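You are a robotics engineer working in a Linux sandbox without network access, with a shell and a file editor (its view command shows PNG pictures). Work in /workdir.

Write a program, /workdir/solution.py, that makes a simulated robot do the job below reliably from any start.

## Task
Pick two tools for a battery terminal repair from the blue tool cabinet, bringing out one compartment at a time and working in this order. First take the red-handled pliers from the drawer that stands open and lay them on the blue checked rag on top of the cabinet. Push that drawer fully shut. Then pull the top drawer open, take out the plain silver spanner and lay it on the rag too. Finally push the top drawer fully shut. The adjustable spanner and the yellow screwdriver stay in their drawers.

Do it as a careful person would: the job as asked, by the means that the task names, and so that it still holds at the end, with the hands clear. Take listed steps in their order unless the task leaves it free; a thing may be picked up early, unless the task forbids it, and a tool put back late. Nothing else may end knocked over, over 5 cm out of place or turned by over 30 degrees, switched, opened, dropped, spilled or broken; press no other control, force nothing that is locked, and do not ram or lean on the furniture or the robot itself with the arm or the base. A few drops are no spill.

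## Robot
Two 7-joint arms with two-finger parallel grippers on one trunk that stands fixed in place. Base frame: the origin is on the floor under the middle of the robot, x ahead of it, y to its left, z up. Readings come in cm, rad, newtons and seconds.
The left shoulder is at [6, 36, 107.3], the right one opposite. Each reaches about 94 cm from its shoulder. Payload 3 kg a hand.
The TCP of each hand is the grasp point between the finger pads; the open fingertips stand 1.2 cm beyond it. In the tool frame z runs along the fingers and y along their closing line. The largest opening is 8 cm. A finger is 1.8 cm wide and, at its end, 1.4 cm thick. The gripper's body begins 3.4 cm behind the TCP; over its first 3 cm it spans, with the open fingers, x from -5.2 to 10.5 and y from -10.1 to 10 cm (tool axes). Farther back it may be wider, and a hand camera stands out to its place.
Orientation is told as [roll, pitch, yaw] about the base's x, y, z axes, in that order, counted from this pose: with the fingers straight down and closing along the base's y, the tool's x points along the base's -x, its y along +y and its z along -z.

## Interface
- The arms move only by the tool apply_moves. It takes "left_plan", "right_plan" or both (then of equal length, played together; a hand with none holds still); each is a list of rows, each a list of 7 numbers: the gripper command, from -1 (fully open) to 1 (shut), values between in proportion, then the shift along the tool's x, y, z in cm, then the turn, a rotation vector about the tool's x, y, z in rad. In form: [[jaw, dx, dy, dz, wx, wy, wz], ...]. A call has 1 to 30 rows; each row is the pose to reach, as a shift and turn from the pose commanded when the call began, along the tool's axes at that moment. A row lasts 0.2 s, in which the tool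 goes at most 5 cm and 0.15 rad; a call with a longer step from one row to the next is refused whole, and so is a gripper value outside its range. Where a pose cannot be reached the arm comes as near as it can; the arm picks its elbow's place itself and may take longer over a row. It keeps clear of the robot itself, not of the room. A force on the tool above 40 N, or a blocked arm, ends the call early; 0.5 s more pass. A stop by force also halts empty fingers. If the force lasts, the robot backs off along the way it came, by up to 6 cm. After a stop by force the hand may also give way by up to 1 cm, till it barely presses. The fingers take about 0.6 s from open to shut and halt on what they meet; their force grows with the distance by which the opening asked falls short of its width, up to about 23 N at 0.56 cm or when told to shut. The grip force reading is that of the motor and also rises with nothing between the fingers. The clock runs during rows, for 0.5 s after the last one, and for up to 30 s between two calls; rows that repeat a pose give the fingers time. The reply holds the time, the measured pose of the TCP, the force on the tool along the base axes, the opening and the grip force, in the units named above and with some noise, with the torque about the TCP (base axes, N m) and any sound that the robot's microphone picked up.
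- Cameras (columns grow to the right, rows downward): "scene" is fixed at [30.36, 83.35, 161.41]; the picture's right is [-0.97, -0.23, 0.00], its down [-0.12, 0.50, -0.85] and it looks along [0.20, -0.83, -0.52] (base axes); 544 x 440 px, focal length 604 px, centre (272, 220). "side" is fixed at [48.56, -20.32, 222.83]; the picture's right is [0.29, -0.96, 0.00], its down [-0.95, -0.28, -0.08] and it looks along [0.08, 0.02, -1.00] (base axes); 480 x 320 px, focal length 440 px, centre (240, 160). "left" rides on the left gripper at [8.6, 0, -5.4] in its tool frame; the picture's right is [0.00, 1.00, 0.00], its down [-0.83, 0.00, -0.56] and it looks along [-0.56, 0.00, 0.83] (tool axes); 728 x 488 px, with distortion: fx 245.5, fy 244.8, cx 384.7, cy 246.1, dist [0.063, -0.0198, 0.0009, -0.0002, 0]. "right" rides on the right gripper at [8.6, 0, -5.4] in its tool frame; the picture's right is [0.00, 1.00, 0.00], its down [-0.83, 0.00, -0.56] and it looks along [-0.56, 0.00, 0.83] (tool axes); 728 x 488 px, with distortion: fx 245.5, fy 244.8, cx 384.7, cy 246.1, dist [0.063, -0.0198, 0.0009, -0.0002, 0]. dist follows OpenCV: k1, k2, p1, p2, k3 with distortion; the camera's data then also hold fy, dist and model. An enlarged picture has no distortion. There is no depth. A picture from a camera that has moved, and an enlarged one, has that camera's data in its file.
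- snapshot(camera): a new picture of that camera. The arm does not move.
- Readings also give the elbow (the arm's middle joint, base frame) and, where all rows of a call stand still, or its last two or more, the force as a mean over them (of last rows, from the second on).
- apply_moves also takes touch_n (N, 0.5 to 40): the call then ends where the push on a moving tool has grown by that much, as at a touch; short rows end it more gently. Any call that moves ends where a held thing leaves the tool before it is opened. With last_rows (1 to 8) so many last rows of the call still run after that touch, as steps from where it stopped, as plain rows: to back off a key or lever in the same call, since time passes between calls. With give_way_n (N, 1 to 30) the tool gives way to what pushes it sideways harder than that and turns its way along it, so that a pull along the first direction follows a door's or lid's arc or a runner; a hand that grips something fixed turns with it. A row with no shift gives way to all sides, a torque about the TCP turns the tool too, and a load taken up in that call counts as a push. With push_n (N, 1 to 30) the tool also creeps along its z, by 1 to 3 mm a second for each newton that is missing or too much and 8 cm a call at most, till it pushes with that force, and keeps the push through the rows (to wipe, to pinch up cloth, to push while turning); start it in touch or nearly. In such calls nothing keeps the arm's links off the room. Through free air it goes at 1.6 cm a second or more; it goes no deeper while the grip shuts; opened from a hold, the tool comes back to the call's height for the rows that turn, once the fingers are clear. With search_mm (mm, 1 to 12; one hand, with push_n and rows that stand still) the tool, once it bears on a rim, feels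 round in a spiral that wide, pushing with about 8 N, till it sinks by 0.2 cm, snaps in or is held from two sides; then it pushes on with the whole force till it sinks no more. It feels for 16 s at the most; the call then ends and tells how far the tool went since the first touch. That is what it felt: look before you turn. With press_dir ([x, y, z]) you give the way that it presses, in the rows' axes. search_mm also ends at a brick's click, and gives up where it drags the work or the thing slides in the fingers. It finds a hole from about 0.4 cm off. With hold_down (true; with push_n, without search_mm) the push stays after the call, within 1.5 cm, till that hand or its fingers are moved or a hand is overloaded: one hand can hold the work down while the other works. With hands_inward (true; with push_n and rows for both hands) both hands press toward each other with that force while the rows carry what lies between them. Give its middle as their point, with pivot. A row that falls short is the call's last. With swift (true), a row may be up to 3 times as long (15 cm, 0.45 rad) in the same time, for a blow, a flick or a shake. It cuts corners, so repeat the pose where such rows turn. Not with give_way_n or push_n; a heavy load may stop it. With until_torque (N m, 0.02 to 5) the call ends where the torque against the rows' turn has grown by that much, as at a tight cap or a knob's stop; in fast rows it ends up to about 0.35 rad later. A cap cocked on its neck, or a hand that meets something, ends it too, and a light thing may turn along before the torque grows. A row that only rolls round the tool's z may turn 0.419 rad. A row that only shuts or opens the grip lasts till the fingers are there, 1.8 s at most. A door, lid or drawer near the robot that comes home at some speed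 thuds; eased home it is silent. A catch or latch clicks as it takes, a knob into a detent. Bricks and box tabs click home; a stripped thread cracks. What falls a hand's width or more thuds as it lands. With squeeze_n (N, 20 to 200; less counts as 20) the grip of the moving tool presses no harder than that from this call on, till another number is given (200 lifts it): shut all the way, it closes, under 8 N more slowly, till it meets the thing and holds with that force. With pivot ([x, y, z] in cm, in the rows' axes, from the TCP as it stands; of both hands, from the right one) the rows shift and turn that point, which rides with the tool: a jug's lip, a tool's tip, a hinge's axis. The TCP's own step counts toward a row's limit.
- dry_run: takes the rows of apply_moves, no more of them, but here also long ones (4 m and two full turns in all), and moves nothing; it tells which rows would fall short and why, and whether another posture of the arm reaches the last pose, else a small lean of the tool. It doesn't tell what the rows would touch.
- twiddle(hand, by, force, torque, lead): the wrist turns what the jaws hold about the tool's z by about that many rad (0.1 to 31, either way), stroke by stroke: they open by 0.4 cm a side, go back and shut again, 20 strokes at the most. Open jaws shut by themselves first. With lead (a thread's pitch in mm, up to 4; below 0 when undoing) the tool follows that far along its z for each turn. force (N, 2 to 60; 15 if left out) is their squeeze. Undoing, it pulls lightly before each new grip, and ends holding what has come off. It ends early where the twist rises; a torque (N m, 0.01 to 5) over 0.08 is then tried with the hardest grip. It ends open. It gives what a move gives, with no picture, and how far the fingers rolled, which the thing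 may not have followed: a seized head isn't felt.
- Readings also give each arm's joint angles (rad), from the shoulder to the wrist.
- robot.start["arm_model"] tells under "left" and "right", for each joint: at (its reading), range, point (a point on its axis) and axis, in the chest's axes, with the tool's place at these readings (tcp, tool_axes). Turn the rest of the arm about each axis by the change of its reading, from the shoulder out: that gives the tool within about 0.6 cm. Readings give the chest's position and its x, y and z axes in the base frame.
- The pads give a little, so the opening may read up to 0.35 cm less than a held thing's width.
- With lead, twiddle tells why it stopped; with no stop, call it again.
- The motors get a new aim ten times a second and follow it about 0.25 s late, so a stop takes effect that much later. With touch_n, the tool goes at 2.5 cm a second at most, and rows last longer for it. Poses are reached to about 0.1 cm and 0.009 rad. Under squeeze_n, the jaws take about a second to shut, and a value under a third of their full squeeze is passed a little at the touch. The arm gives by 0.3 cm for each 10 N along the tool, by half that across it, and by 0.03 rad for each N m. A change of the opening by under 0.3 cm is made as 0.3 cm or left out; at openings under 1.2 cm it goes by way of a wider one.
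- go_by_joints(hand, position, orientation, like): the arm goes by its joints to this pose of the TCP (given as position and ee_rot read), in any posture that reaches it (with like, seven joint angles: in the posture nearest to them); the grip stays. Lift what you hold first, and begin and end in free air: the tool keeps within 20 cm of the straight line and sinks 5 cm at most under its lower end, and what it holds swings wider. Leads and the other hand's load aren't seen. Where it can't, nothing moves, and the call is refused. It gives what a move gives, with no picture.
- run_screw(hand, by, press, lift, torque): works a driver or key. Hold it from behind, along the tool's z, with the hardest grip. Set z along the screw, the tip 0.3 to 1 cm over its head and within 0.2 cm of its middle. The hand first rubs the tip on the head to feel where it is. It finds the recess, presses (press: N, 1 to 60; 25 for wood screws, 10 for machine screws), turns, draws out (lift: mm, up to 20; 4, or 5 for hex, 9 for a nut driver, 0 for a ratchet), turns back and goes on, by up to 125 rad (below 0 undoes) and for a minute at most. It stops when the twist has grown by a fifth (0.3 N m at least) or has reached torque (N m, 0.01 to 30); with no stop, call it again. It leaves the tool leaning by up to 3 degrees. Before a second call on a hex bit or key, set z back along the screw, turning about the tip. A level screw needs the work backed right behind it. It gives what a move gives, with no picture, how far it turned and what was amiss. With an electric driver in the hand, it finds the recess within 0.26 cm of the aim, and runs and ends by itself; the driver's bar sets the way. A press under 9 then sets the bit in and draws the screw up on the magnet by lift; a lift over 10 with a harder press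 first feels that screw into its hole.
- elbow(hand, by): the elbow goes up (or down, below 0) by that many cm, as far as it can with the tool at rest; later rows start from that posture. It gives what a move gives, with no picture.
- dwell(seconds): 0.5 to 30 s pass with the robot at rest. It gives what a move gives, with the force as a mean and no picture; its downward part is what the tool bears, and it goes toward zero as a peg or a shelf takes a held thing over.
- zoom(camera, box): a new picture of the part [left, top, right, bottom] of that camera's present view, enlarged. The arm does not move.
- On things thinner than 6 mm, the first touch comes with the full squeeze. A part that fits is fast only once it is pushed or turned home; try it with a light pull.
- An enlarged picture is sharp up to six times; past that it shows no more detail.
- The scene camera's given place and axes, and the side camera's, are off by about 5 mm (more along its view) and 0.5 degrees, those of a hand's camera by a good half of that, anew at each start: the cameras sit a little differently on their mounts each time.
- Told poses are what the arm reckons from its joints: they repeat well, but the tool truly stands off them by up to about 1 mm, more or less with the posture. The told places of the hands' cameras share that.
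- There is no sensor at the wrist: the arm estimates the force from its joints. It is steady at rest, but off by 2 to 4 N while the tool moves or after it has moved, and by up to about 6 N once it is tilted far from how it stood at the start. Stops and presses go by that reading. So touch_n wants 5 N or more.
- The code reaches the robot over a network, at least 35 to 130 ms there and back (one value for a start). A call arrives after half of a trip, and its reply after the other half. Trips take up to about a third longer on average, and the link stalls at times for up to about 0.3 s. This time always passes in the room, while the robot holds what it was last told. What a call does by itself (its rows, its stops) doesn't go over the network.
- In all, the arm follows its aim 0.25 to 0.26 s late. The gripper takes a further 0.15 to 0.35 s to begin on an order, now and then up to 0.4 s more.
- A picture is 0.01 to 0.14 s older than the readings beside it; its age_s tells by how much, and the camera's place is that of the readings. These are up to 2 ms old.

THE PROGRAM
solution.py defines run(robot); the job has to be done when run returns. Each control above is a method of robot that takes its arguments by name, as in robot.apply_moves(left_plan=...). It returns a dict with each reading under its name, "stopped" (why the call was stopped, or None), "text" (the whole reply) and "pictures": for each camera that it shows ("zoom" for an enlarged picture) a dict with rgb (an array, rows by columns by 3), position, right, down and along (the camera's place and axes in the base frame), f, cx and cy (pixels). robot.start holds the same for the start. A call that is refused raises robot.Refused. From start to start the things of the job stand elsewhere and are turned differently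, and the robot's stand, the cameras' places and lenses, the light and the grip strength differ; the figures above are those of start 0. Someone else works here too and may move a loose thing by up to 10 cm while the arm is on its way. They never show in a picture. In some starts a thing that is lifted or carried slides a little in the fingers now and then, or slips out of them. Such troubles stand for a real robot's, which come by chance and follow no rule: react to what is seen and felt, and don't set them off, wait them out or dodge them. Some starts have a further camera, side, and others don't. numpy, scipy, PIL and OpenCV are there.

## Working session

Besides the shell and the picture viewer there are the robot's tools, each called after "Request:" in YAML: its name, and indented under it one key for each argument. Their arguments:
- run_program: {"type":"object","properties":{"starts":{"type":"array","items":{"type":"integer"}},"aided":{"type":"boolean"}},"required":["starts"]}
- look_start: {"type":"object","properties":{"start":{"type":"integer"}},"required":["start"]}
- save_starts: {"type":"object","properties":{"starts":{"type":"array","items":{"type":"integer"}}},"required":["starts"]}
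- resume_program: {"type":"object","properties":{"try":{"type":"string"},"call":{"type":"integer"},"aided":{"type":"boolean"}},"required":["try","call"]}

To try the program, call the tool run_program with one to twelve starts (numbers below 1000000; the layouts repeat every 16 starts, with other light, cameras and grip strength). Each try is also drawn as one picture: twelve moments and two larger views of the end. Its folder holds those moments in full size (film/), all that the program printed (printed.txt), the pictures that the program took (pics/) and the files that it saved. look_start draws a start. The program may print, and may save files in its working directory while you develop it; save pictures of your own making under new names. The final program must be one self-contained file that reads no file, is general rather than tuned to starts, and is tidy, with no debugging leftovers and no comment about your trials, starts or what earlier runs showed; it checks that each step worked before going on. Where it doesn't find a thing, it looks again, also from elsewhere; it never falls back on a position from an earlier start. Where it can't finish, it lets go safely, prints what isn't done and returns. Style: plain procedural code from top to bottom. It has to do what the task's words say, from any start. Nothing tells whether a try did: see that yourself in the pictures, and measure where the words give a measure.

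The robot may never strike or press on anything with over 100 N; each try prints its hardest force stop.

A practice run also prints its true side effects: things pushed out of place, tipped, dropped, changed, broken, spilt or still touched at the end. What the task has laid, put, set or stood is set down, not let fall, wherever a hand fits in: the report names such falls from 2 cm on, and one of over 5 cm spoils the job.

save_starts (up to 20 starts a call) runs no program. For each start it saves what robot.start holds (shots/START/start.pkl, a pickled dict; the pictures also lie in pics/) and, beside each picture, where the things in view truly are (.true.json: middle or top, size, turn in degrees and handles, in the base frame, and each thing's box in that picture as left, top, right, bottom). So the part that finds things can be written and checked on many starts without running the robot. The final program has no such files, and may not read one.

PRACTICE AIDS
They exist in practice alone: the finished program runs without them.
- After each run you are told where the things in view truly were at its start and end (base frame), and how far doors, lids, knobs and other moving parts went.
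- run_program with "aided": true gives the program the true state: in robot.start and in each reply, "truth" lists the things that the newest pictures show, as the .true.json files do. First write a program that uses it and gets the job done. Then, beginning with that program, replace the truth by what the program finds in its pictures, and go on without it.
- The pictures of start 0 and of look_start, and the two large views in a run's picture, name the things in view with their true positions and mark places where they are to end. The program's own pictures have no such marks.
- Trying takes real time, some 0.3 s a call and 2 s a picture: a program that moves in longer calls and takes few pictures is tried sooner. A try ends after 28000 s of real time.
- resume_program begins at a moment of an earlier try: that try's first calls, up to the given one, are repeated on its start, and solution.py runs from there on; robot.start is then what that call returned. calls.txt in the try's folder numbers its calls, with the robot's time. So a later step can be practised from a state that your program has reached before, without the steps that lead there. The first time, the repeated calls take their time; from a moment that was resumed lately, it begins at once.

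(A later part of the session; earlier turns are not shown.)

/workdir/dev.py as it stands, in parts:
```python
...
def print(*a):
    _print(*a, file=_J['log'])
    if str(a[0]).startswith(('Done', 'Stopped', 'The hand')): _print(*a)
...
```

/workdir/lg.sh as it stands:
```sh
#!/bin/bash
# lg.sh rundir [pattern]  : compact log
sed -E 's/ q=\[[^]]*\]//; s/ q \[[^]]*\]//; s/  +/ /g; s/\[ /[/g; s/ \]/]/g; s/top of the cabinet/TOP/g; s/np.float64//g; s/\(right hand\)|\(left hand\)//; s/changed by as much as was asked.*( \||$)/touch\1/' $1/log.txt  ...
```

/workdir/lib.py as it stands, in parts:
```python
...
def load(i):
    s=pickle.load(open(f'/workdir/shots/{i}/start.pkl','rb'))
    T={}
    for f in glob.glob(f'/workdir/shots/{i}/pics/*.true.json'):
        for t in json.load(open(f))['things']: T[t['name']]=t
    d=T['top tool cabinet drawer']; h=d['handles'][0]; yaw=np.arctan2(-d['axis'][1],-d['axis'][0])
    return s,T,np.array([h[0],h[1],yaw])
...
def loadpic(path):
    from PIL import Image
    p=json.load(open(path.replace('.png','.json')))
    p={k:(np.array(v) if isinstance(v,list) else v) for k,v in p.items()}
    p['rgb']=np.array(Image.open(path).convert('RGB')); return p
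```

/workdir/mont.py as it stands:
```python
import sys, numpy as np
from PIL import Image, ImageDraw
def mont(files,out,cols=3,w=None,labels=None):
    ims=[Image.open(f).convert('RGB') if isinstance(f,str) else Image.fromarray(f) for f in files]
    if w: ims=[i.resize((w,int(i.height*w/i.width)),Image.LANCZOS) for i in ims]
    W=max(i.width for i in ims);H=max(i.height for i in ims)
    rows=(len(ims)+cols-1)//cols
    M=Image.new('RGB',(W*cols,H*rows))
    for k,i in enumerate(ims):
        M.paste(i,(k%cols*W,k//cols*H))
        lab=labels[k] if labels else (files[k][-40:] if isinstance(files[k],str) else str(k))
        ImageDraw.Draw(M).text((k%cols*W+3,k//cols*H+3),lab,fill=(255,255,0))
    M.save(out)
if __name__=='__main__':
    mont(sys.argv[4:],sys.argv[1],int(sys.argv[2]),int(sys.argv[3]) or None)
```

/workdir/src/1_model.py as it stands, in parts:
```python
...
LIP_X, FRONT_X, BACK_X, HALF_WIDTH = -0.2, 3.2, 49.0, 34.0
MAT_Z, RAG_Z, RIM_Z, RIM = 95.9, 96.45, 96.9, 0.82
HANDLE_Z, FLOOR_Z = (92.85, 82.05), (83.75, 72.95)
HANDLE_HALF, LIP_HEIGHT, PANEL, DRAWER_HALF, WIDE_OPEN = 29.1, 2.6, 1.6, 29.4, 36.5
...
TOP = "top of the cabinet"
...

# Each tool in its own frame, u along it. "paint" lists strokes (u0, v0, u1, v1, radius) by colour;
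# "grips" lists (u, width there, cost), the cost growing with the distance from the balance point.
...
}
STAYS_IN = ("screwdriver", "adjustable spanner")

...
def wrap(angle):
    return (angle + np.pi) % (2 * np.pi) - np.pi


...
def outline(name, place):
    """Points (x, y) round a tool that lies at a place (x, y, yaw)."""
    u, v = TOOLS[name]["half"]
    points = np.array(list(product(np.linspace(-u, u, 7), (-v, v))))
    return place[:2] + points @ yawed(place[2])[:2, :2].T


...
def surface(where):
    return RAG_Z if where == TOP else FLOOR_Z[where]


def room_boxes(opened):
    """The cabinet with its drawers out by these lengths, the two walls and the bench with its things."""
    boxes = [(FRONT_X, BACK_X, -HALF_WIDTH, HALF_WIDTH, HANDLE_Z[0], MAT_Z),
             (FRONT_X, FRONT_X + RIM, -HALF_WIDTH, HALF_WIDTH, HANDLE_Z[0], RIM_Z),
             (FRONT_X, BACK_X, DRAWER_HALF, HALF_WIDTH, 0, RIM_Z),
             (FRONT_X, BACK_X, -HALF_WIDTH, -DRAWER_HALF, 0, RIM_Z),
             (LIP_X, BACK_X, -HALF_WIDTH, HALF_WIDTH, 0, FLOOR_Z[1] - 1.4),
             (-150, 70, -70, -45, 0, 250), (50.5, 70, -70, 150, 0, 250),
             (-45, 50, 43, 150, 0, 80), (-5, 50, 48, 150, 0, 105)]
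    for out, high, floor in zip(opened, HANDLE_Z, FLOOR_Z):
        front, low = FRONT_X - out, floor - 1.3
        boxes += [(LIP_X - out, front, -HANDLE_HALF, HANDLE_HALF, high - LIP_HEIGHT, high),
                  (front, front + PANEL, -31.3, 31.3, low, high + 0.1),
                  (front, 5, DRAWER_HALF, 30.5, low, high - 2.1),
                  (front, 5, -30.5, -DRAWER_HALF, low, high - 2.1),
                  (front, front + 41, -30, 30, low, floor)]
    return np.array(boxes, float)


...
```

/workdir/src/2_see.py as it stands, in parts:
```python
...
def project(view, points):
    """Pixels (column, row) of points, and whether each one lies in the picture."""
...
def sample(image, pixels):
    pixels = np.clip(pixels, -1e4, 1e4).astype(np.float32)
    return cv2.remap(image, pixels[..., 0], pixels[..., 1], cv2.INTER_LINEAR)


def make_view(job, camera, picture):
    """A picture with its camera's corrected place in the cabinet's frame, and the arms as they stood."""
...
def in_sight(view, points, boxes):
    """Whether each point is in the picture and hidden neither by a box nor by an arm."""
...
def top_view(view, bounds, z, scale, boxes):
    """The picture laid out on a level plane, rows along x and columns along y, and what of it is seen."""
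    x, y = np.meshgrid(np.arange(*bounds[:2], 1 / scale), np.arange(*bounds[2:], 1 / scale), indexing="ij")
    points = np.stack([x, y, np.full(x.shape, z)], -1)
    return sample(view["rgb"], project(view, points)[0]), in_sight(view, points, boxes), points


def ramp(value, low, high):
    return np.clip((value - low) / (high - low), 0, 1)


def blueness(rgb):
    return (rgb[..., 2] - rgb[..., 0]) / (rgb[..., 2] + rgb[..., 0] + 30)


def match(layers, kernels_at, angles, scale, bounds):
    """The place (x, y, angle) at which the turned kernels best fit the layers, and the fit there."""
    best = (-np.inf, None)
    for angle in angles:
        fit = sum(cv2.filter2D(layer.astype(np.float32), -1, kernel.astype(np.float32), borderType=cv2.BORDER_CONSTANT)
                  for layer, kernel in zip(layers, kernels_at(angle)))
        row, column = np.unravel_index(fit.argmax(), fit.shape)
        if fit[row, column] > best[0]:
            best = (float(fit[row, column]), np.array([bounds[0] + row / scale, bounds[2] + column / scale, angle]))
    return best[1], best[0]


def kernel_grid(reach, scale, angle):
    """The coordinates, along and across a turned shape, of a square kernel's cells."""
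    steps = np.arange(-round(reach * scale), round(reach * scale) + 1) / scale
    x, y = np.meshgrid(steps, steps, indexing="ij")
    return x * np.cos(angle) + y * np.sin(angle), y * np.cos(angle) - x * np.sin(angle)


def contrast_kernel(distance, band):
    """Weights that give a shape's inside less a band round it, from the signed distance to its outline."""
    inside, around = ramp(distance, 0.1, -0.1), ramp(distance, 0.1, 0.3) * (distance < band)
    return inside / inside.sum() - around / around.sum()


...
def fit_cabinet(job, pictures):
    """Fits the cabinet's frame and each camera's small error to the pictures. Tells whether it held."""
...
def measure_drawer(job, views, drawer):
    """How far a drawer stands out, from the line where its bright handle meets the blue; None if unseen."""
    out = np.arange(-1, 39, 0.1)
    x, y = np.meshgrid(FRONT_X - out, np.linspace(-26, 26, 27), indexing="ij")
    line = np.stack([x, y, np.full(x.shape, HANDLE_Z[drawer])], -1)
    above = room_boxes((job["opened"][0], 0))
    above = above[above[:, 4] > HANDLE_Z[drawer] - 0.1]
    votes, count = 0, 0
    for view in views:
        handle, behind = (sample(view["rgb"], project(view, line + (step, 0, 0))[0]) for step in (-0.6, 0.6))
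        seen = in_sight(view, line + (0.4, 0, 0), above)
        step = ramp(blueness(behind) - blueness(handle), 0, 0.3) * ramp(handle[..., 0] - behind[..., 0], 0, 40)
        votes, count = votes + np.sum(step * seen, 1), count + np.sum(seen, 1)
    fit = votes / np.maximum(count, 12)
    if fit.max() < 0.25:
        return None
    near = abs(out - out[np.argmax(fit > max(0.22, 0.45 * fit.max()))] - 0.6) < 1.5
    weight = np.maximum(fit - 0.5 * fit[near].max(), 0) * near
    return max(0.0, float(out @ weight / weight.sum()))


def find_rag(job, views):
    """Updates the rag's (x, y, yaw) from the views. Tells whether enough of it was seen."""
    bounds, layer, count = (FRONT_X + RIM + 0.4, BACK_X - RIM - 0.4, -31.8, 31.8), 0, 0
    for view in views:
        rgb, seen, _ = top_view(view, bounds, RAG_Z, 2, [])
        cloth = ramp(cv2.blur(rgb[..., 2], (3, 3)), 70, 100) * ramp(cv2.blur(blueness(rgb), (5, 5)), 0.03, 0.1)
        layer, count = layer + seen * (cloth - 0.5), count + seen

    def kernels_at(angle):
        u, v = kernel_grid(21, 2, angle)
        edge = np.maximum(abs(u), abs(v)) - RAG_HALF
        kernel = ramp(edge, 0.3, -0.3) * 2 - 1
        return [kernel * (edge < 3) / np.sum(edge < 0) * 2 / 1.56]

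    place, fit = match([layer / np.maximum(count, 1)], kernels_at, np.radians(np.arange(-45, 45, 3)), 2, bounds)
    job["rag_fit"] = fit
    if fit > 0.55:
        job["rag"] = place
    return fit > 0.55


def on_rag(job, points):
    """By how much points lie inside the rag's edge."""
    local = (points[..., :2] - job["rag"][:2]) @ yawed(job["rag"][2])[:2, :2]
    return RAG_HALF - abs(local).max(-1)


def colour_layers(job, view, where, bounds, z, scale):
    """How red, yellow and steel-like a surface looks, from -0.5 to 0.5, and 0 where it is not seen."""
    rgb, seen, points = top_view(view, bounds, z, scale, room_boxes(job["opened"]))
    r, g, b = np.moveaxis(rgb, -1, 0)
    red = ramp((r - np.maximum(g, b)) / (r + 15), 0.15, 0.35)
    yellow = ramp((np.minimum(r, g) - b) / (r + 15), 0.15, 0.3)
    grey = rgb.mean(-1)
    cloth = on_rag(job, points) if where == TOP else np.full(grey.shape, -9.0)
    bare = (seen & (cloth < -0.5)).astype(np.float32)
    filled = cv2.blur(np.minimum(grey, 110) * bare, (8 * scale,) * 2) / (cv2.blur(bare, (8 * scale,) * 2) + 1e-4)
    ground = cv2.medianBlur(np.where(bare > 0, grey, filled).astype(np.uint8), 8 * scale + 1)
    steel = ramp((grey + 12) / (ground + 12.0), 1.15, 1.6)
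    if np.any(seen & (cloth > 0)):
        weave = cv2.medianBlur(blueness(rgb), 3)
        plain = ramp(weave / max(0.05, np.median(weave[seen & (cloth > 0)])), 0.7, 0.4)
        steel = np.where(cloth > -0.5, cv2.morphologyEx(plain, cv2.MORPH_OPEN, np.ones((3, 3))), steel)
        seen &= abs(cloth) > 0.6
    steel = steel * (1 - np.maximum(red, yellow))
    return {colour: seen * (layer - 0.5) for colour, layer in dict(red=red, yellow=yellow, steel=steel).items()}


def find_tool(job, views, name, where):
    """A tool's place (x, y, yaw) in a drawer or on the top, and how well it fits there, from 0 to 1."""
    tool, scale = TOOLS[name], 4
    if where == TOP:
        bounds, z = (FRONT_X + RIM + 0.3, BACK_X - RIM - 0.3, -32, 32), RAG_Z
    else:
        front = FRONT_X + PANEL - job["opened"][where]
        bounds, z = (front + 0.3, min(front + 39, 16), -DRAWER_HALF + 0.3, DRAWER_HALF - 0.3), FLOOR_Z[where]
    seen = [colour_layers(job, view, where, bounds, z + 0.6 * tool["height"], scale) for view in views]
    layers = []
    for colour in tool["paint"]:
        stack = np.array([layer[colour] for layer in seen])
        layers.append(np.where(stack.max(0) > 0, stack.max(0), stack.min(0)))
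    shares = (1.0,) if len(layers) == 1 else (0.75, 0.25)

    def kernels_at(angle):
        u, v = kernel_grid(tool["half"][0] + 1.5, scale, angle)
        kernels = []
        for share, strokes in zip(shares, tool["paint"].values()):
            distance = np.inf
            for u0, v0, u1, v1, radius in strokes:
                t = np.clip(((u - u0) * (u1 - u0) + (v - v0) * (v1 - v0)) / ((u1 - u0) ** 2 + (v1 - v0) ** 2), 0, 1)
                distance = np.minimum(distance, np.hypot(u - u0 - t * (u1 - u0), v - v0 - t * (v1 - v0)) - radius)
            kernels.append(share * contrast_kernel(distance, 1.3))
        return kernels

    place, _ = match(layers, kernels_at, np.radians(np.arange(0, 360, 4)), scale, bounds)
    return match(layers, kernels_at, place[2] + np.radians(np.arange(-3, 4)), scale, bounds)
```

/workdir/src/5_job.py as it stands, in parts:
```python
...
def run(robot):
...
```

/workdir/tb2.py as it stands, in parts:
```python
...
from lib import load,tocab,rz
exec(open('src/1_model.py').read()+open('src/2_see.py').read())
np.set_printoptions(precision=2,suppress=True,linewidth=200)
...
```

```bash
cd /workdir && ls runs/006_start13/pics | grep png | tr '\n' ' '; echo; ls runs/006_start15/pics | grep png | tr '\n' ' '; cat lib.py; W=200 ./lg.sh runs/006_start15 'rag|LAY|TAKE|CARRY|PUSH|WITHD|STOP|plie \[|choose cost [^0]' | sed -E 's/F=.*\|/|/' | head -50
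```

```text
000_left.png 000_right.png 000_scene.png 000_side.png 005_right.png 011_right.png 016_right.png 030_right.png 036_right.png 063_right.png 082_right.png 103_right.png 105_right.png 112_right.png 132_right.png 148_right.png 159_right.png 170_right.png 182_right.png 
000_left.png 000_right.png 000_scene.png 000_side.png 005_right.png 011_right.png 016_right.png 030_right.png 037_right.png 062_right.png 082_right.png 103_right.png 105_right.png 111_right.png 116_right.png 119_right.png 125_right.png 129_right.png 133_right.png 138_right.png 143_right.png 146_right.png 152_right.png 156_right.png 160_right.png 165_right.png 170_right.png 173_right.png 179_right.png 183_right.png 186_right.png 192_right.png 196_right.png 199_right.png 205_right.png 209_right.png 212_right.png 218_right.png 222_right.png 225_right.png 231_right.png 235_right.png 238_right.png 244_right.png 248_right.png 251_right.png 257_right.png 261_right.png import pickle, json, glob, numpy as np, cv2
from scipy.spatial.transform import Rotation as Ro
np.set_printoptions(precision=2,suppress=True,linewidth=200)
def load(i):
    s=pickle.load(open(f'/workdir/shots/{i}/start.pkl','rb'))
    T={}
    for f in glob.glob(f'/workdir/shots/{i}/pics/*.true.json'):
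        for t in json.load(open(f))['things']: T[t['name']]=t
    d=T['top tool cabinet drawer']; h=d['handles'][0]; yaw=np.arctan2(-d['axis'][1],-d['axis'][0])
    return s,T,np.array([h[0],h[1],yaw])
def rz(a): return np.array([[np.cos(a),-np.sin(a),0],[np.sin(a),np.cos(a),0],[0,0,1.]])
def tobase(c,P): return np.asarray(P,float)@rz(c[2]).T+[c[0],c[1],0]
def tocab(c,P): return (np.asarray(P,float)-[c[0],c[1],0])@rz(c[2])
def project(p,P):
    d=np.asarray(P,float)-p['position']; z=d@p['along']; x=d@p['right']/z; y=d@p['down']/z
    if 'dist' in p:
        k1,k2,p1,p2,k3=p['dist']; r=x*x+y*y; g=1+k1*r+k2*r*r+k3*r**3
        x,y=x*g+2*p1*x*y+p2*(r+2*x*x), y*g+p1*(r+2*y*y)+2*p2*x*y
    return np.stack([p['f']*x+p['cx'],p.get('fy',p['f'])*y+p['cy']],-1)
def ray(p,uv):
    uv=np.asarray(uv,float).reshape(-1,1,2)
    K=np.array([[p['f'],0,p['cx']],[0,p.get('fy',p['f']),p['cy']],[0,0,1]])
    n=cv2.undistortPointsIter(uv,K,np.array(p.get('dist',np.zeros(5)),float),None,None,(3,50,1e-9)).reshape(-1,2)
    return n[:,:1]*p['right']+n[:,1:]*p['down']+p['along']
def onz(p,uv,z):
    r=ray(p,uv); return p['position']+r*((z-p['position'][2])/r[:,2:])
def tri(obs):
    A=np.zeros((3,3));b=np.zeros(3)
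    for o,r in obs:
        r=r/np.linalg.norm(r);M=np.eye(3)-np.outer(r,r);A+=M;b+=M@o
    return np.linalg.solve(A,b)
def loadpic(path):
    from PIL import Image
    p=json.load(open(path.replace('.png','.json')))
    p={k:(np.array(v) if isinstance(v,list) else v) for k,v in p.items()}
    p['rgb']=np.array(Image.open(path).convert('RGB')); return p
 find_rag (True, array([24.92, -4.3 , 0.05]), 0.67) (0.1s)
 #1 go t=4 p=[-20.55 59.77 124.4] | plie [-0.61 19.7 73.7] y-30 t1; sec=30.00; top=0.00
LAY_ON_RAG ['pliers', [1, 'TOP']]
 find_rag (True, array([25.42, -4.3 , 0.05]), 0.91) (0.0s)
PUSH_DRAWER [1, 36.5]
 #18 ap6 t=36 p=[-28.51 3.97 81.71] | plie [-5.11 19.71 73.7] y-30 t1; sec=34.54
 #19 ap8 t=39 p=[-30.53 3.98 81.69] | plie [-7.21 19.72 73.7] y-30 t1; sec=36.56
 choose cost 3.4/5.7 {'u': 4.8, 'width': 2.5, 'facing': 0.0, 'tilt': 0.33, 'spin': 0.0, 'skew': 0.25} goal [23.31 -7.92 0.05] at [-6.92 18.57 102.45] z [0.31 -0.08 -0.95] (0.6s)
TAKE_HOLD ['pliers', 1]
 #30 ap20 t=71 p=[-2.62 18.06 74.28] F=[-1. 0. 1.] w=7.96 {'touch_n': 6} STOP row 20 : touch
 #32 ap6 t=74 p=[-2.63 18.1 74.4] | plie [-7.41 19.32 73.7] y-21 t1
CARRY []
 #33 ap5 t=76 p=[-2.62 18.02 76.74] | plie [-7.32 18.82 75.] y-17 t11
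 #34 ap5 t=77 p=[-6.9 18.06 80.57] | plie [-11.02 18.62 77.2] y-16 t27
 #35 ap15 t=81 p=[-6.95 18.04 101.36] | plie [-7.52 17.52 95.3] y-17 t72
 #36 ap5 t=82 p=[-6.9 18.09 101.54] | plie [-7.32 17.42 95.4] y-0 t72
 #37 ap30 t=90 p=[28.26 -7.45 101.61] | plie [23.83 -8.35 99.1] y3 t18; top=-0.00
 #38 ap25 t=95 p=[28.28 -7.41 97.76] F=[-0. -0. 0.] w=2.34 {'touch_n': 6} STOP row 24 : touch
 #39 ap1 t=96 p=[28.15 -7.47 97.78] | plie [23.43 -8.45 97.1] y3 t1
 #40 ap6 t=99 p=[28.14 -7.52 97.75] | plie [23.43 -8.45 97.1] y3 t0
 find_rag (True, array([26.92, -5.8 , 0.21]), 0.77) (0.0s)
PUSH_DRAWER [1, 0.0]
 #55 ap24 t=138 p=[-1.61 11.97 80.45] F=[-1. -3. -0.] w=0.00 {'touch_n': 12} ['heard: click'] STOP row 17 : touch
LAY_ON_RAG ['spanner', [0, 'TOP']]
 find_rag (True, array([26.92, -5.3 , 0.21]), 0.77) (0.0s)
 find_rag (True, array([26.92, -5.3 , 0.21]), 0.76) (0.0s)
 find_rag (True, array([26.92, -5.3 , 0.21]), 0.76) (0.0s)
 find_rag (True, array([26.92, -5.3 , 0.21]), 0.76) (0.0s)
 find_rag (True, array([26.92, -5.3 , 0.21]), 0.76) (0.0s)
 find_rag (True, array([26.92, -5.3 , 0.21]), 0.76) (0.0s)
 find_rag (True, array([26.92, -5.3 , 0.21]), 0.76) (0.0s)
 find_rag (True, array([26.92, -5.3 , 0.21]), 0.76) (0.0s)
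 find_rag (True, array([26.92, -5.3 , 0.21]), 0.76) (0.0s)
 find_rag (True, array([26.92, -5.3 , 0.21]), 0.76) (0.0s)
 find_rag (True, array([26.92, -5.3 , 0.21]), 0.76) (0.0s)
 find_rag (True, array([26.92, -5.3 , 0.21]), 0.76) (0.0s)
Stopped, since the spanner could not be laid on the rag. Not done: lay the spanner on the rag; shut the top drawer; check the tools on the rag.
WITHDRAW []
```

```bash
cd /workdir && for r in 006_start13 006_start4; do W=220 ./lg.sh runs/$r 'CARRY|plie \[|u.: ' | sed -E 's/F=.*\|/|/' | head -24; done; python3 mont.py tmp/m.png 2 728 runs/006_start13/pics/132_right.png runs/006_start15/pics/103_right.png runs/006_start15/pics/111_right.png runs/006_start15/pics/105_right.png
```

```text
 #1 go t=4 p=[-28.43 54.78 124.37] | plie [2.73 21.1 73.7] y36 t1; sec=30.00; top=0.00
 choose cost 5.7/8.3 {'u': -6.5, 'width': 5.4, 'facing': 0.0, 'tilt': 0.18, 'spin': 0.0, 'skew': -0.5} goal [22.88 -9.41 0.05] at [-16.08 17.69 102.59] z [0.18 0.02 -0.98] (0.2s)
 #18 ap6 t=38 p=[-28.32 3.12 81.72] | plie [-2.07 21.11 73.7] y36 t1; sec=34.83
 #19 ap8 t=40 p=[-30.12 3.16 81.71] | plie [-3.87 21.11 73.7] y36 t1; sec=36.62
 choose cost 1.8/3.1 {'u': -4.0, 'width': 5.4, 'facing': 0.0, 'tilt': 0.33, 'spin': 0.0, 'skew': 0.0} goal [22.88 -9.41 0.05] at [-13.97 18.07 102.45] z [0.26 0.2 -0.95] (1.0s)
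CARRY []
 #32 ap5 t=76 p=[-6.92 19.78 76.81] | plie [-3.87 21.11 76.] y37 t1
 #33 ap7 t=78 p=[-14. 19.85 80.47] | plie [-10.97 21.12 79.6] y36 t0
 #34 ap16 t=82 p=[-14.12 19.81 101.48] | plie [-11.07 21.12 100.7] y36 t0
 #35 ap7 t=84 p=[-14.04 19.77 101.48] | plie [-10.88 19.22 100.7] y3 t0
 #36 ap30 t=90 p=[18.74 -9.7 101.52] | plie [21.98 -10.23 100.7] y3 t0
 #37 ap1 t=91 p=[18.74 -9.73 101.54] | plie [21.98 -10.33 100.7] y3 t0
 #39 ap1 t=97 p=[18.76 -9.76 97.97] | plie [21.98 -10.33 97.2] y3 t0
 #40 ap6 t=99 p=[18.77 -9.76 97.98] | plie [21.98 -10.33 97.1] y3 t0
 choose cost 1.6/4.2 {'u': -2.0, 'width': 1.2, 'facing': 0.0, 'tilt': 0.58, 'spin': 3.14, 'skew': 0.0} goal [22.41 -0.43 0.05] at [-17.66 -15.64 101.87] z [0.25 -0.49 -0.84] (1.0s)
CARRY []
 #1 go t=4 p=[-28.36 54.78 124.4] | plie [-18.72 4.27 73.7] y-65 t1; sec=30.00; top=0.00
 choose cost 3.2/6.8 {'u': 4.8, 'width': 2.5, 'facing': 3.14, 'tilt': 0.33, 'spin': 0.0, 'skew': 0.25} goal [22.88 -9.41 0.05] at [-14.98 -1.15 102.45] z [-0.21 0.25 -0.95] (0.9s)
 #15 ap6 t=38 p=[-15.66 -0.03 74.46] | plie [-19.02 4.18 73.7] y-59 t1; sec=30.43
CARRY []
 #16 ap5 t=40 p=[-15.78 0.03 76.76] | plie [-19.12 4.08 75.1] y-58 t10; sec=30.61
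 #17 ap4 t=41 p=[-15.97 0.06 80.53] | plie [-18.62 2.97 73.7] y-54 t1; sec=30.64
 choose cost 3.1/5.0 {'u': 4.8, 'width': 2.5, 'facing': 3.14, 'tilt': 0.18, 'spin': 0.0, 'skew': 0.0} goal [21.86 -10.97 0.05] at [-14.79 -1.35 102.59] z [-0.11 0.14 -0.98] (1.2s)
CARRY []
 #36 ap5 t=94 p=[-14.97 -0.77 76.7] | plie [-18.62 2.87 76.] y-54 t1
 #37 ap4 t=95 p=[-14.86 -0.79 80.43] | plie [-18.52 2.87 79.7] y-53 t1
 #38 ap15 t=98 p=[-14.98 -0.68 101.34] | plie [-18.62 2.97 100.6] y-54 t1
 #39 ap23 t=104 p=[-14.92 -0.68 101.37] | plie [-9.92 0.36 100.6] y-176 t1
 #40 ap24 t=109 p=[16.96 -11.41 101.33] | plie [22.06 -10.4 100.5] y-177 t2
 #43 ap6 t=116 p=[17.06 -11.37 97.93] | plie [22.06 -10.4 97.1] y-177 t0
```

View /workdir/tmp/m.png

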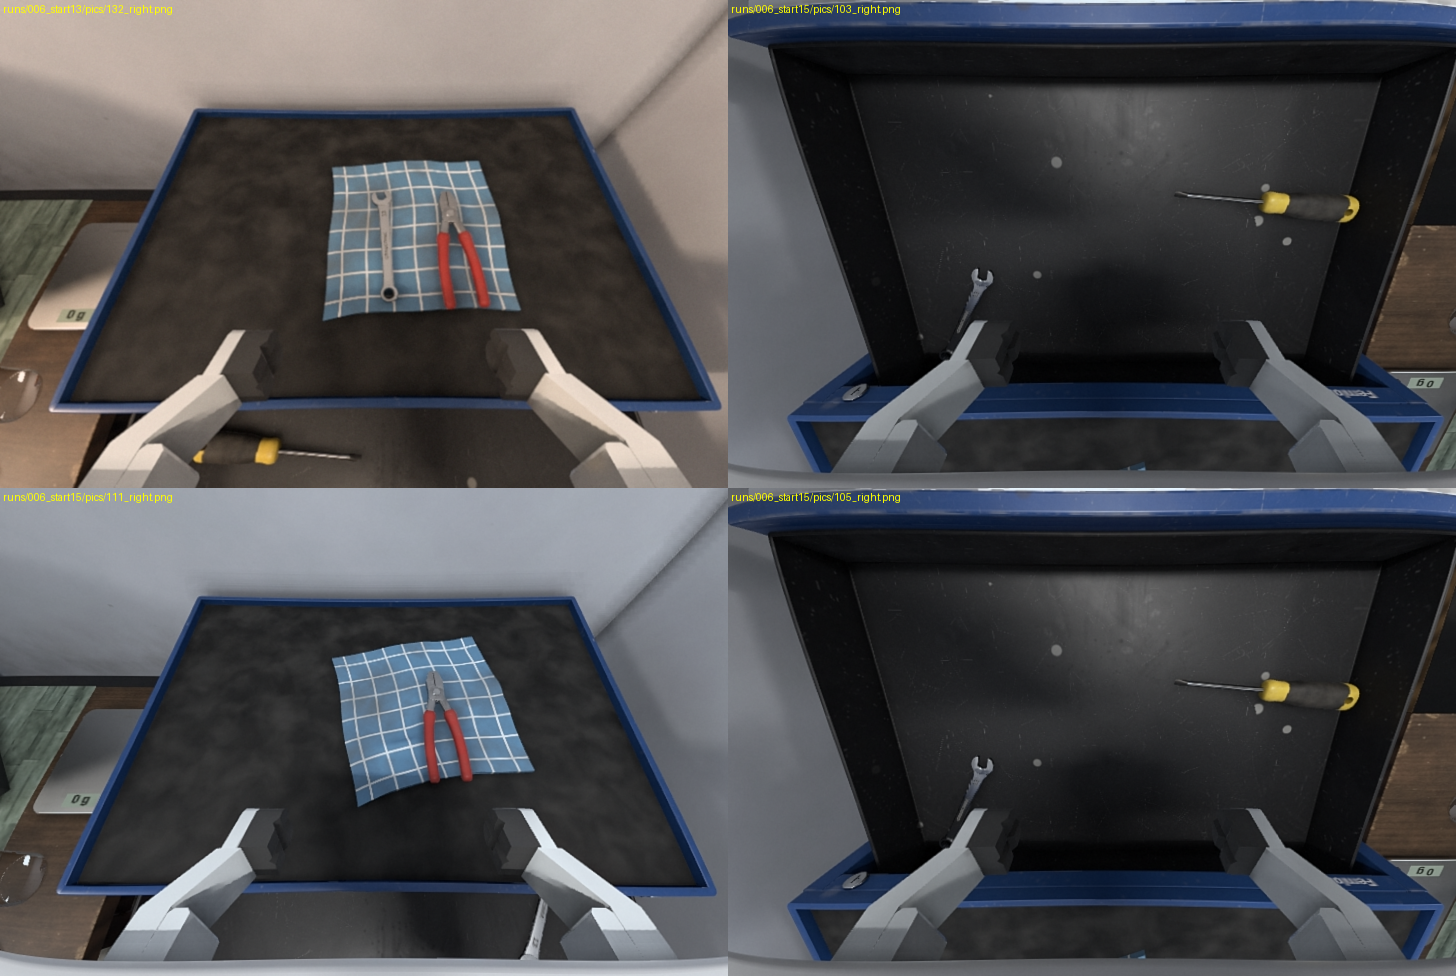

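```bash
cd /workdir && cat > tdraw.py <<'EOF'
import sys, re; from lib import *
exec(''.join(open(f'/workdir/src/{n}').read() for n in ('1_model.py','2_see.py','3_plan.py','4_move.py','5_job.py')))
def job_of(run):
    n=int(run.split('start')[-1]); s,T,c=load(n if n<36 else n%16)
    pics={cam:loadpic(f'{run}/pics/000_{cam}.png') for cam in ('scene','side','left','right') if glob.glob(f'{run}/pics/000_{cam}.png')}
    job=dict(now=s,model=s['arm_model'],chest=np.array(s['chest position']),dice=np.random.default_rng(0),hand='right',jaw=-1.,opened=[0.,0.],rag=None,lying={},laid=[])
    fit_cabinet(job,pics); return job
def view_of(job,path):
    v=make_view(job,path.split('_')[-1][:-4],loadpic(path)); v['balls']=v['balls'][:0]; return v
if __name__=='__main__':
    job=job_of('runs/006_start13'); v=view_of(job,'runs/006_start13/pics/148_right.png')
    out=np.arange(-1,12,0.3)
    x,y=np.meshgrid(FRONT_X-out,np.linspace(-26,26,27),indexing='ij'); line=np.stack([x,y,np.full(x.shape,HANDLE_Z[0])],-1)
    rgb=sample(v['rgb'],project(v,line)[0])
    for o,r in zip(out,rgb): print(round(o,1),np.median(r,0),np.round(np.median(blueness(r)),2))
EOF
python3 tdraw.py; python3 mont.py tmp/m.png 2 728 runs/006_start13/pics/148_right.png runs/006_start13/pics/063_right.png
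```

```text
-1.0 [68.38 67.97 77.88] 0.06
-0.7 [66.76 65.41 71.37] 0.03
-0.4 [99.84 92.81 92.19] -0.03
-0.1 [104.58  96.62  95.41] -0.04
0.2 [105.81  98.39  97.73] -0.04
0.5 [119.38 109.59 106.47] -0.04
0.8 [123.75 114.2  112.04] -0.04
1.1 [125.95 117.78 114.75] -0.04
1.4 [120.66 113.25 112.07] -0.04
1.7 [126.31 119.   115.62] -0.04
2.0 [133.79 125.5  121.57] -0.04
2.3 [136.61 122.58 117.71] -0.06
2.6 [196.5  180.6  166.48] -0.06
2.9 [170.3  154.56 143.91] -0.08
3.2 [116.48 101.93  88.93] -0.11
3.5 [117.06 103.    90.  ] -0.11
3.8 [114.88  99.9   85.04] -0.11
4.1 [111.32  98.56  83.59] -0.11
4.4 [115.5  101.    87.76] -0.11
4.7 [83.91 78.02 77.16] -0.04
5.0 [37.   39.75 49.69] 0.11
5.3 [37.49 40.78 52.66] 0.13
5.6 [37.26 40.61 53.  ] 0.13
5.9 [37.35 41.44 54.  ] 0.13
6.2 [36.78 40.95 51.78] 0.13
6.5 [37.06 39.34 50.12] 0.11
6.8 [40.92 42.39 49.88] 0.07
7.1 [44.41 40.78 46.62] -0.0
7.4 [83.27 76.78 73.08] -0.05
7.7 [97.83 89.05 84.99] -0.06
8.0 [110.   101.32  95.79] -0.07
8.3 [116.88 106.81 100.23] -0.07
8.6 [120.03 108.16 102.31] -0.07
8.9 [126.34 114.49 107.33] -0.07
9.2 [133.5  119.39 112.03] -0.07
9.5 [167.03 149.56 138.48] -0.07
9.8 [102.16  91.51  81.07] -0.12
10.1 [103.66  91.72  81.74] -0.11
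10.4 [91.3  81.65 74.56] -0.08
10.7 [40.19 39.44 46.09] 0.04
11.0 [40.99 40.76 47.85] 0.05
11.3 [63.91 58.36 61.96] -0.04
11.6 [91.1  81.91 77.91] -0.07
11.9 [105.75  96.91  90.38] -0.08
```

View /workdir/tmp/m.png

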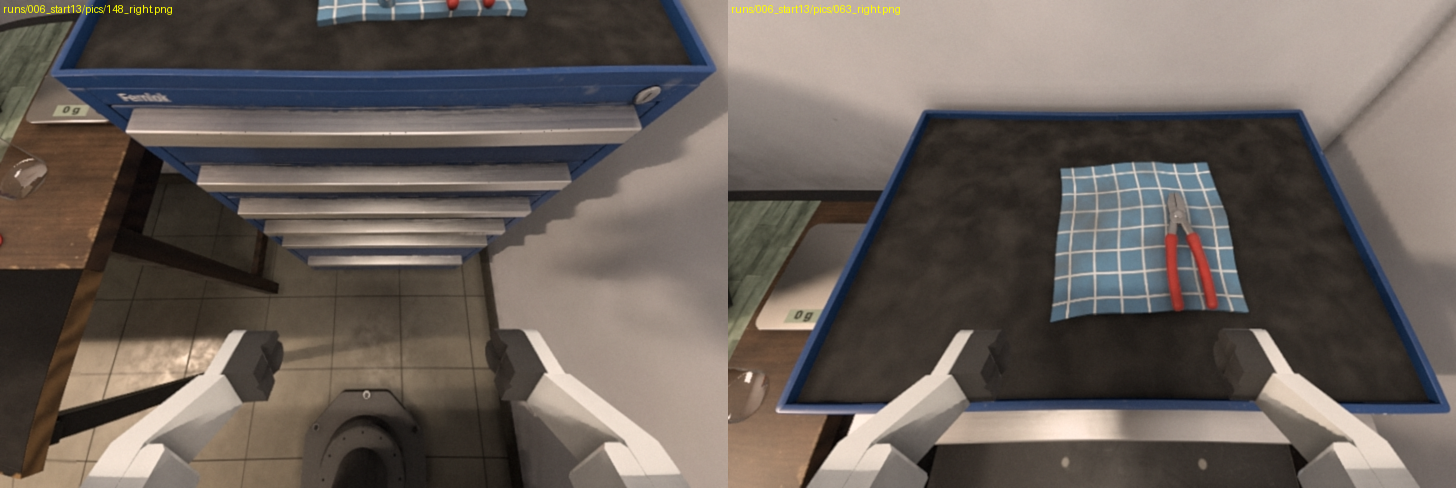

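```bash
cd /workdir && cp -r src src_v1 && python3 - <<'EOF'
import re
def sub(path, old, new):
    s=open(path).read(); assert s.count(old)==1, (path, old, s.count(old)); open(path,'w').write(s.replace(old,new))
p='src/1_model.py'
s=open(p).read()
a=s.index('# Each tool in its own frame'); b=s.index('STAYS_IN =')
s=s[:a]+'''# Each tool in its own frame, u along it and v to either side. "paint" lists strokes (u0, v0, u1, v1,
# radius) by colour; "grips" lists (u, width there, doubt), the doubt growing with the distance from the
# balance point; "spreads" are the angles by which each half may stand open round the joint.
TOOLS = {
    "pliers": dict(
        half=(8.7, 2.7), height=1.7, spreads=(0, 0.12, 0.24),
        grips=[(0.3, 4.7, 0), (-1.8, 5.1, 0.3), (-4.0, 5.4, 2), (4.8, 2.5, 3), (-6.5, 5.4, 4)],
        paint=dict(red=[(-7.8, 2.05, -3.5, 2.05, 0.65), (-3.5, 2.05, 1.0, 1.55, 0.65)],
                   steel=[(4.2, 0, 7.6, 0, 1.15)])),
    "spanner": dict(
        half=(8.8, 1.5), height=1.0, spreads=(0,),
        grips=[(0.3, 1.3, 0), (-2.0, 1.2, 0.3), (2.5, 1.4, 0.3), (-4.2, 1.2, 2), (4.2, 1.5, 2),
               (-7.2, 2.6, 5), (7.2, 2.6, 5)],
        paint=dict(steel=[(-6.4, 0, 3.0, 0, 0.6), (3.0, 0, 6.2, 0, 0.75),
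                          (6.9, 0.8, 8.1, 1.0, 0.5), (-7.2, 0.7, -8.1, 0.7, 0.25)])),
    "adjustable spanner": dict(
        half=(10.4, 2.8), height=1.6, spreads=(0,),
        paint=dict(steel=[(-9.4, 0, 4.0, 0, 1.0), (6.2, 0, 7.5, 0, 2.4)])),
    "screwdriver": dict(
        half=(10.7, 1.8), height=3.2, spreads=(0,),
        paint=dict(yellow=[(-10.0, 0, -10.0, 0.9, 0.7), (-1.3, 0, -1.3, 0.2, 1.25)],
                   steel=[(0.5, 0, 8.8, 0, 0.3)])),
}
JOINT_U = 3.7
'''+s[b:]
open(p,'w').write(s)
sub(p,'''    """Points (x, y) round a tool that lies at a place (x, y, yaw)."""''','''    """Points (x, y) round a tool that lies at a place (x, y, yaw, spread)."""''')
sub(p,'''def room_boxes(opened):''','''def drawer_front(job, drawer):
    """The x of the inner face of a drawer's front."""
    return FRONT_X + PANEL - job["opened"][drawer]


def room_boxes(opened):''')
p='src/2_see.py'
sub(p,'out = np.arange(-1, 39, 0.1)','out = np.arange(-2.5, 39, 0.1)')
sub(p,'''        kernel = ramp(edge, 0.3, -0.3) * 2 - 1
        return [kernel * (edge < 3) / np.sum(edge < 0) * 2 / 1.56]''','''        return [(ramp(edge, 0.3, -0.3) * 2 - 1) * (edge < 3) * 2 / np.sum(edge < 3)]''')
sub(p,'''    job["rag_fit"] = fit
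''','')
s=open(p).read()
a=s.index('    grey = rgb.mean(-1)\n    cloth = on_rag'); b=s.index('    return {colour: seen')
s=s[:a]+'''    grey = rgb.mean(-1)
    cloth = on_rag(job, points) if where == TOP else np.full(grey.shape, -9.0)
    bare = seen & (cloth < -1)
    filled = np.where(bare, grey, np.median(grey[bare]) if bare.any() else 50)
    steel = ramp((grey + 12) / (cv2.medianBlur(filled.astype(np.uint8), 8 * scale + 1) + 12.0), 1.15, 1.6)
    if np.any(seen & (cloth > 0)):
        weave = cv2.medianBlur(blueness(rgb), 3)
        plain = ramp(weave / max(0.05, np.median(weave[seen & (cloth > 0)])), 0.7, 0.4)
        steel = np.where(cloth > -4, cv2.morphologyEx(steel * plain, cv2.MORPH_OPEN, np.ones((3, 3))), steel)
    steel = steel * (1 - np.maximum(red, yellow))
'''+s[b:]
a=s.index('def find_tool')
s=s[:a]+'''def find_tool(job, view, name, where):
    """A tool's place (x, y, yaw, spread) in a drawer or on the top, and how well it fits there, from 0 to 1."""
    tool, scale = TOOLS[name], 4
    if where == TOP:
        bounds = (FRONT_X + RIM + 0.3, BACK_X - RIM - 0.3, -32, 32)
    else:
        front = drawer_front(job, where)
        bounds = (front + 0.3, min(front + 39, 16), -DRAWER_HALF + 0.3, DRAWER_HALF - 0.3)
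    colours = colour_layers(job, view, where, bounds, surface(where) + 0.6 * tool["height"], scale)
    layers = [colours[colour] for colour in tool["paint"]]
    shares = (1.0,) if len(layers) == 1 else (0.75, 0.25)

    def kernels_at(angle, spread):
        u, v = kernel_grid(tool["half"][0] + 2, scale, angle)
        v = abs(v) - spread * abs(u - JOINT_U)
        kernels = []
        for share, strokes in zip(shares, tool["paint"].values()):
            distance = np.inf
            for u0, v0, u1, v1, radius in strokes:
                t = np.clip(((u - u0) * (u1 - u0) + (v - v0) * (v1 - v0)) / ((u1 - u0) ** 2 + (v1 - v0) ** 2), 0, 1)
                distance = np.minimum(distance, np.hypot(u - u0 - t * (u1 - u0), v - v0 - t * (v1 - v0)) - radius)
            kernels.append(share * contrast_kernel(distance, 1.3))
        return kernels

    place, _ = match(layers, kernels_at, product(np.radians(np.arange(0, 360, 4)), tool["spreads"]), scale, bounds)
    return match(layers, kernels_at, product(place[2] + np.radians(np.arange(-3, 4)), tool["spreads"]), scale, bounds)
'''
open(p,'w').write(s)
sub(p,'''def match(layers, kernels_at, angles, scale, bounds):
    """The place (x, y, angle) at which the turned kernels best fit the layers, and the fit there."""
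    best = (-np.inf, None)
    for angle in angles:''','''def match(layers, kernels_at, shapes, scale, bounds):
    """The place (x, y, angle, ...) at which the kernels of a shape best fit the layers, and the fit there."""
    best = (-np.inf, None)
    for shape in map(np.atleast_1d, shapes):''')
sub(p,'zip(layers, kernels_at(angle)))','zip(layers, kernels_at(*shape)))')
sub(p,'np.array([bounds[0] + row / scale, bounds[2] + column / scale, angle]))','np.r_[bounds[0] + row / scale, bounds[2] + column / scale, shape])')
EOF
cat > ttool.py <<'EOF'
from tdraw import *
import time
def show(run,n,hand,name,where,opened,rag=(24.9,-4.2,0.05)):
    job=J.setdefault(run,None) or job_of(run); J[run]=job
    job['opened']=list(opened); job['rag']=np.array(rag); v=view_of(job,f'{run}/pics/{n:03d}_{hand}.png')
    if where==TOP: find_rag(job,[v])
    t=time.time(); pl,fit=find_tool(job,v,name,where); print(run[-7:],n,name,where if where!=TOP else 'TOP',pl[:2],round(np.degrees(wrap(pl[2]))),pl[3],'fit %.2f'%fit,'%.1fs'%(time.time()-t))
J={}
if __name__=='__main__':
  for n in (6,16,26,36,46): show('runs/006_start14',n,'left','pliers',1,(0,30))
  for n in (31,41): show('runs/006_start14',n,'left','pliers',TOP,(0,30)); show('runs/006_start14',n,'left','spanner',TOP,(0,30))
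  for n in (105,116): show('runs/006_start15',n,'right','spanner',0,(36.5,0)); show('runs/006_start15',n,'right','screwdriver',0,(36.5,0))
  for name in ('pliers','spanner'): show('runs/006_start15',111,'right',name,TOP,(36.5,0)); show('runs/006_start13',132,'right',name,TOP,(36.5,0));show('runs/006_start13',63,'right',name,TOP,(0,36.5))
  job=J['runs/006_start13']; job['opened']=[0,0]; print(measure_drawer(job,[view_of(job,'runs/006_start13/pics/148_right.png')],0), job['mount'])
EOF
python3 ttool.py
```

```text
start14 6 pliers 1 [-18.15   7.15] 59 0.0 fit 0.92 1.2s
start14 16 pliers 1 [-17.65   7.4 ] 59 0.0 fit 0.91 1.2s
start14 26 pliers 1 [-12.15   6.9 ] 88 0.24 fit 0.82 1.2s
start14 36 pliers 1 [-11.9    7.15] 87 0.24 fit 0.83 1.2s
start14 46 pliers 1 [-12.4    7.15] 89 0.24 fit 0.83 1.1s
start14 31 pliers TOP [  5.82 -11.5 ] -85 0.0 fit 0.21 1.3s
start14 31 spanner TOP [ 9.82 17.5 ] 142 0.0 fit 0.40 0.3s
start14 41 pliers TOP [ 11.32 -14.5 ] 145 0.0 fit 0.20 1.3s
start14 41 spanner TOP [ 10.57 -14.25] 143 0.0 fit 0.59 0.3s
start15 105 spanner 0 [  0.6  -21.35] 161 0.0 fit 0.48 0.3s
start15 105 screwdriver 0 [-17.15  18.9 ] -96 0.0 fit 0.56 0.5s
start15 116 spanner 0 [  0.1  -22.35] 152 0.0 fit 0.51 0.3s
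start15 116 screwdriver 0 [-17.15  19.15] -95 0.0 fit 0.46 0.5s
start15 111 pliers TOP [23.32 -7.75] 3 0.0 fit 0.91 1.3s
start13 132 pliers TOP [22.32 -9.75] 2 0.0 fit 0.84 1.3s
start13 63 pliers TOP [22.32 -9.75] 2 0.0 fit 0.83 1.3s
start15 111 spanner TOP [33.82 -7.  ] -174 0.0 fit 0.42 0.3s
start13 132 spanner TOP [23.07 -0.25] 3 0.0 fit 0.71 0.3s
start13 63 spanner TOP [24.57  2.5 ] -1 0.0 fit 0.39 0.3s
7.028433916129048 {'scene': array([-0.09,  0.18, -0.21, -0.  , -0.01, -0.01]), 'side': array([ 0.08,  0.24,  0.18, -0.01, -0.  ,  0.  ]), 'left': array([-0.04, -0.14,  0.17,  0.01, -0.  ,  0.  ]), 'right': array([-0.01, -0.21,  0.41,  0.  , -0.  ,  0.  ])}
```

```bash
cd /workdir && python3 - <<'EOF'
def sub(path, old, new):
    s=open(path).read(); assert s.count(old)==1, (path, old, s.count(old)); open(path,'w').write(s.replace(old,new))
sub('src/2_see.py','seen = in_sight(view, line + (0.4, 0, 0), above)','seen = in_sight(view, np.minimum(line + (0.4, 0, 0), (FRONT_X, 99, 99)), above)')
EOF
cat > tlay.py <<'EOF'
from tdraw import *
ims=[]
for run,n,hand,where,opened in (('runs/006_start15',111,'right',TOP,(36.5,0)),('runs/006_start13',132,'right',TOP,(36.5,0)),('runs/006_start13',63,'right',TOP,(0,36.5)),('runs/006_start15',116,'right',0,(36.5,0))):
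    job=job_of(run); job['opened']=list(opened); v=view_of(job,f'{run}/pics/{n:03d}_{hand}.png'); job['rag']=np.array([24.9,-4.2,.05])
    if where==TOP: find_rag(job,[v]); b=(4.3,47.9,-32,32)
    else: b=(-31.4,12.2,-32,32)
    L=colour_layers(job,v,where,b,surface(where)+.6,4); rgb=top_view(v,b,surface(where)+.6,4,[])[0]
    ims.append(np.hstack([rgb,np.repeat((L['steel'][...,None]+.5)*255,3,2)])[::-1])
    if run.endswith('13') and n==63:
        job['opened']=[0,0]; print(measure_drawer(job,[view_of(job,'runs/006_start13/pics/148_right.png')],0))
im=np.vstack([np.hstack(ims[:2]),np.hstack(ims[2:])]).astype(np.uint8)
cv2.imwrite('tmp/m.png',cv2.resize(im[...,::-1],None,fx=1.6,fy=1.6))
EOF
python3 tlay.py
```

```text
0.0
```

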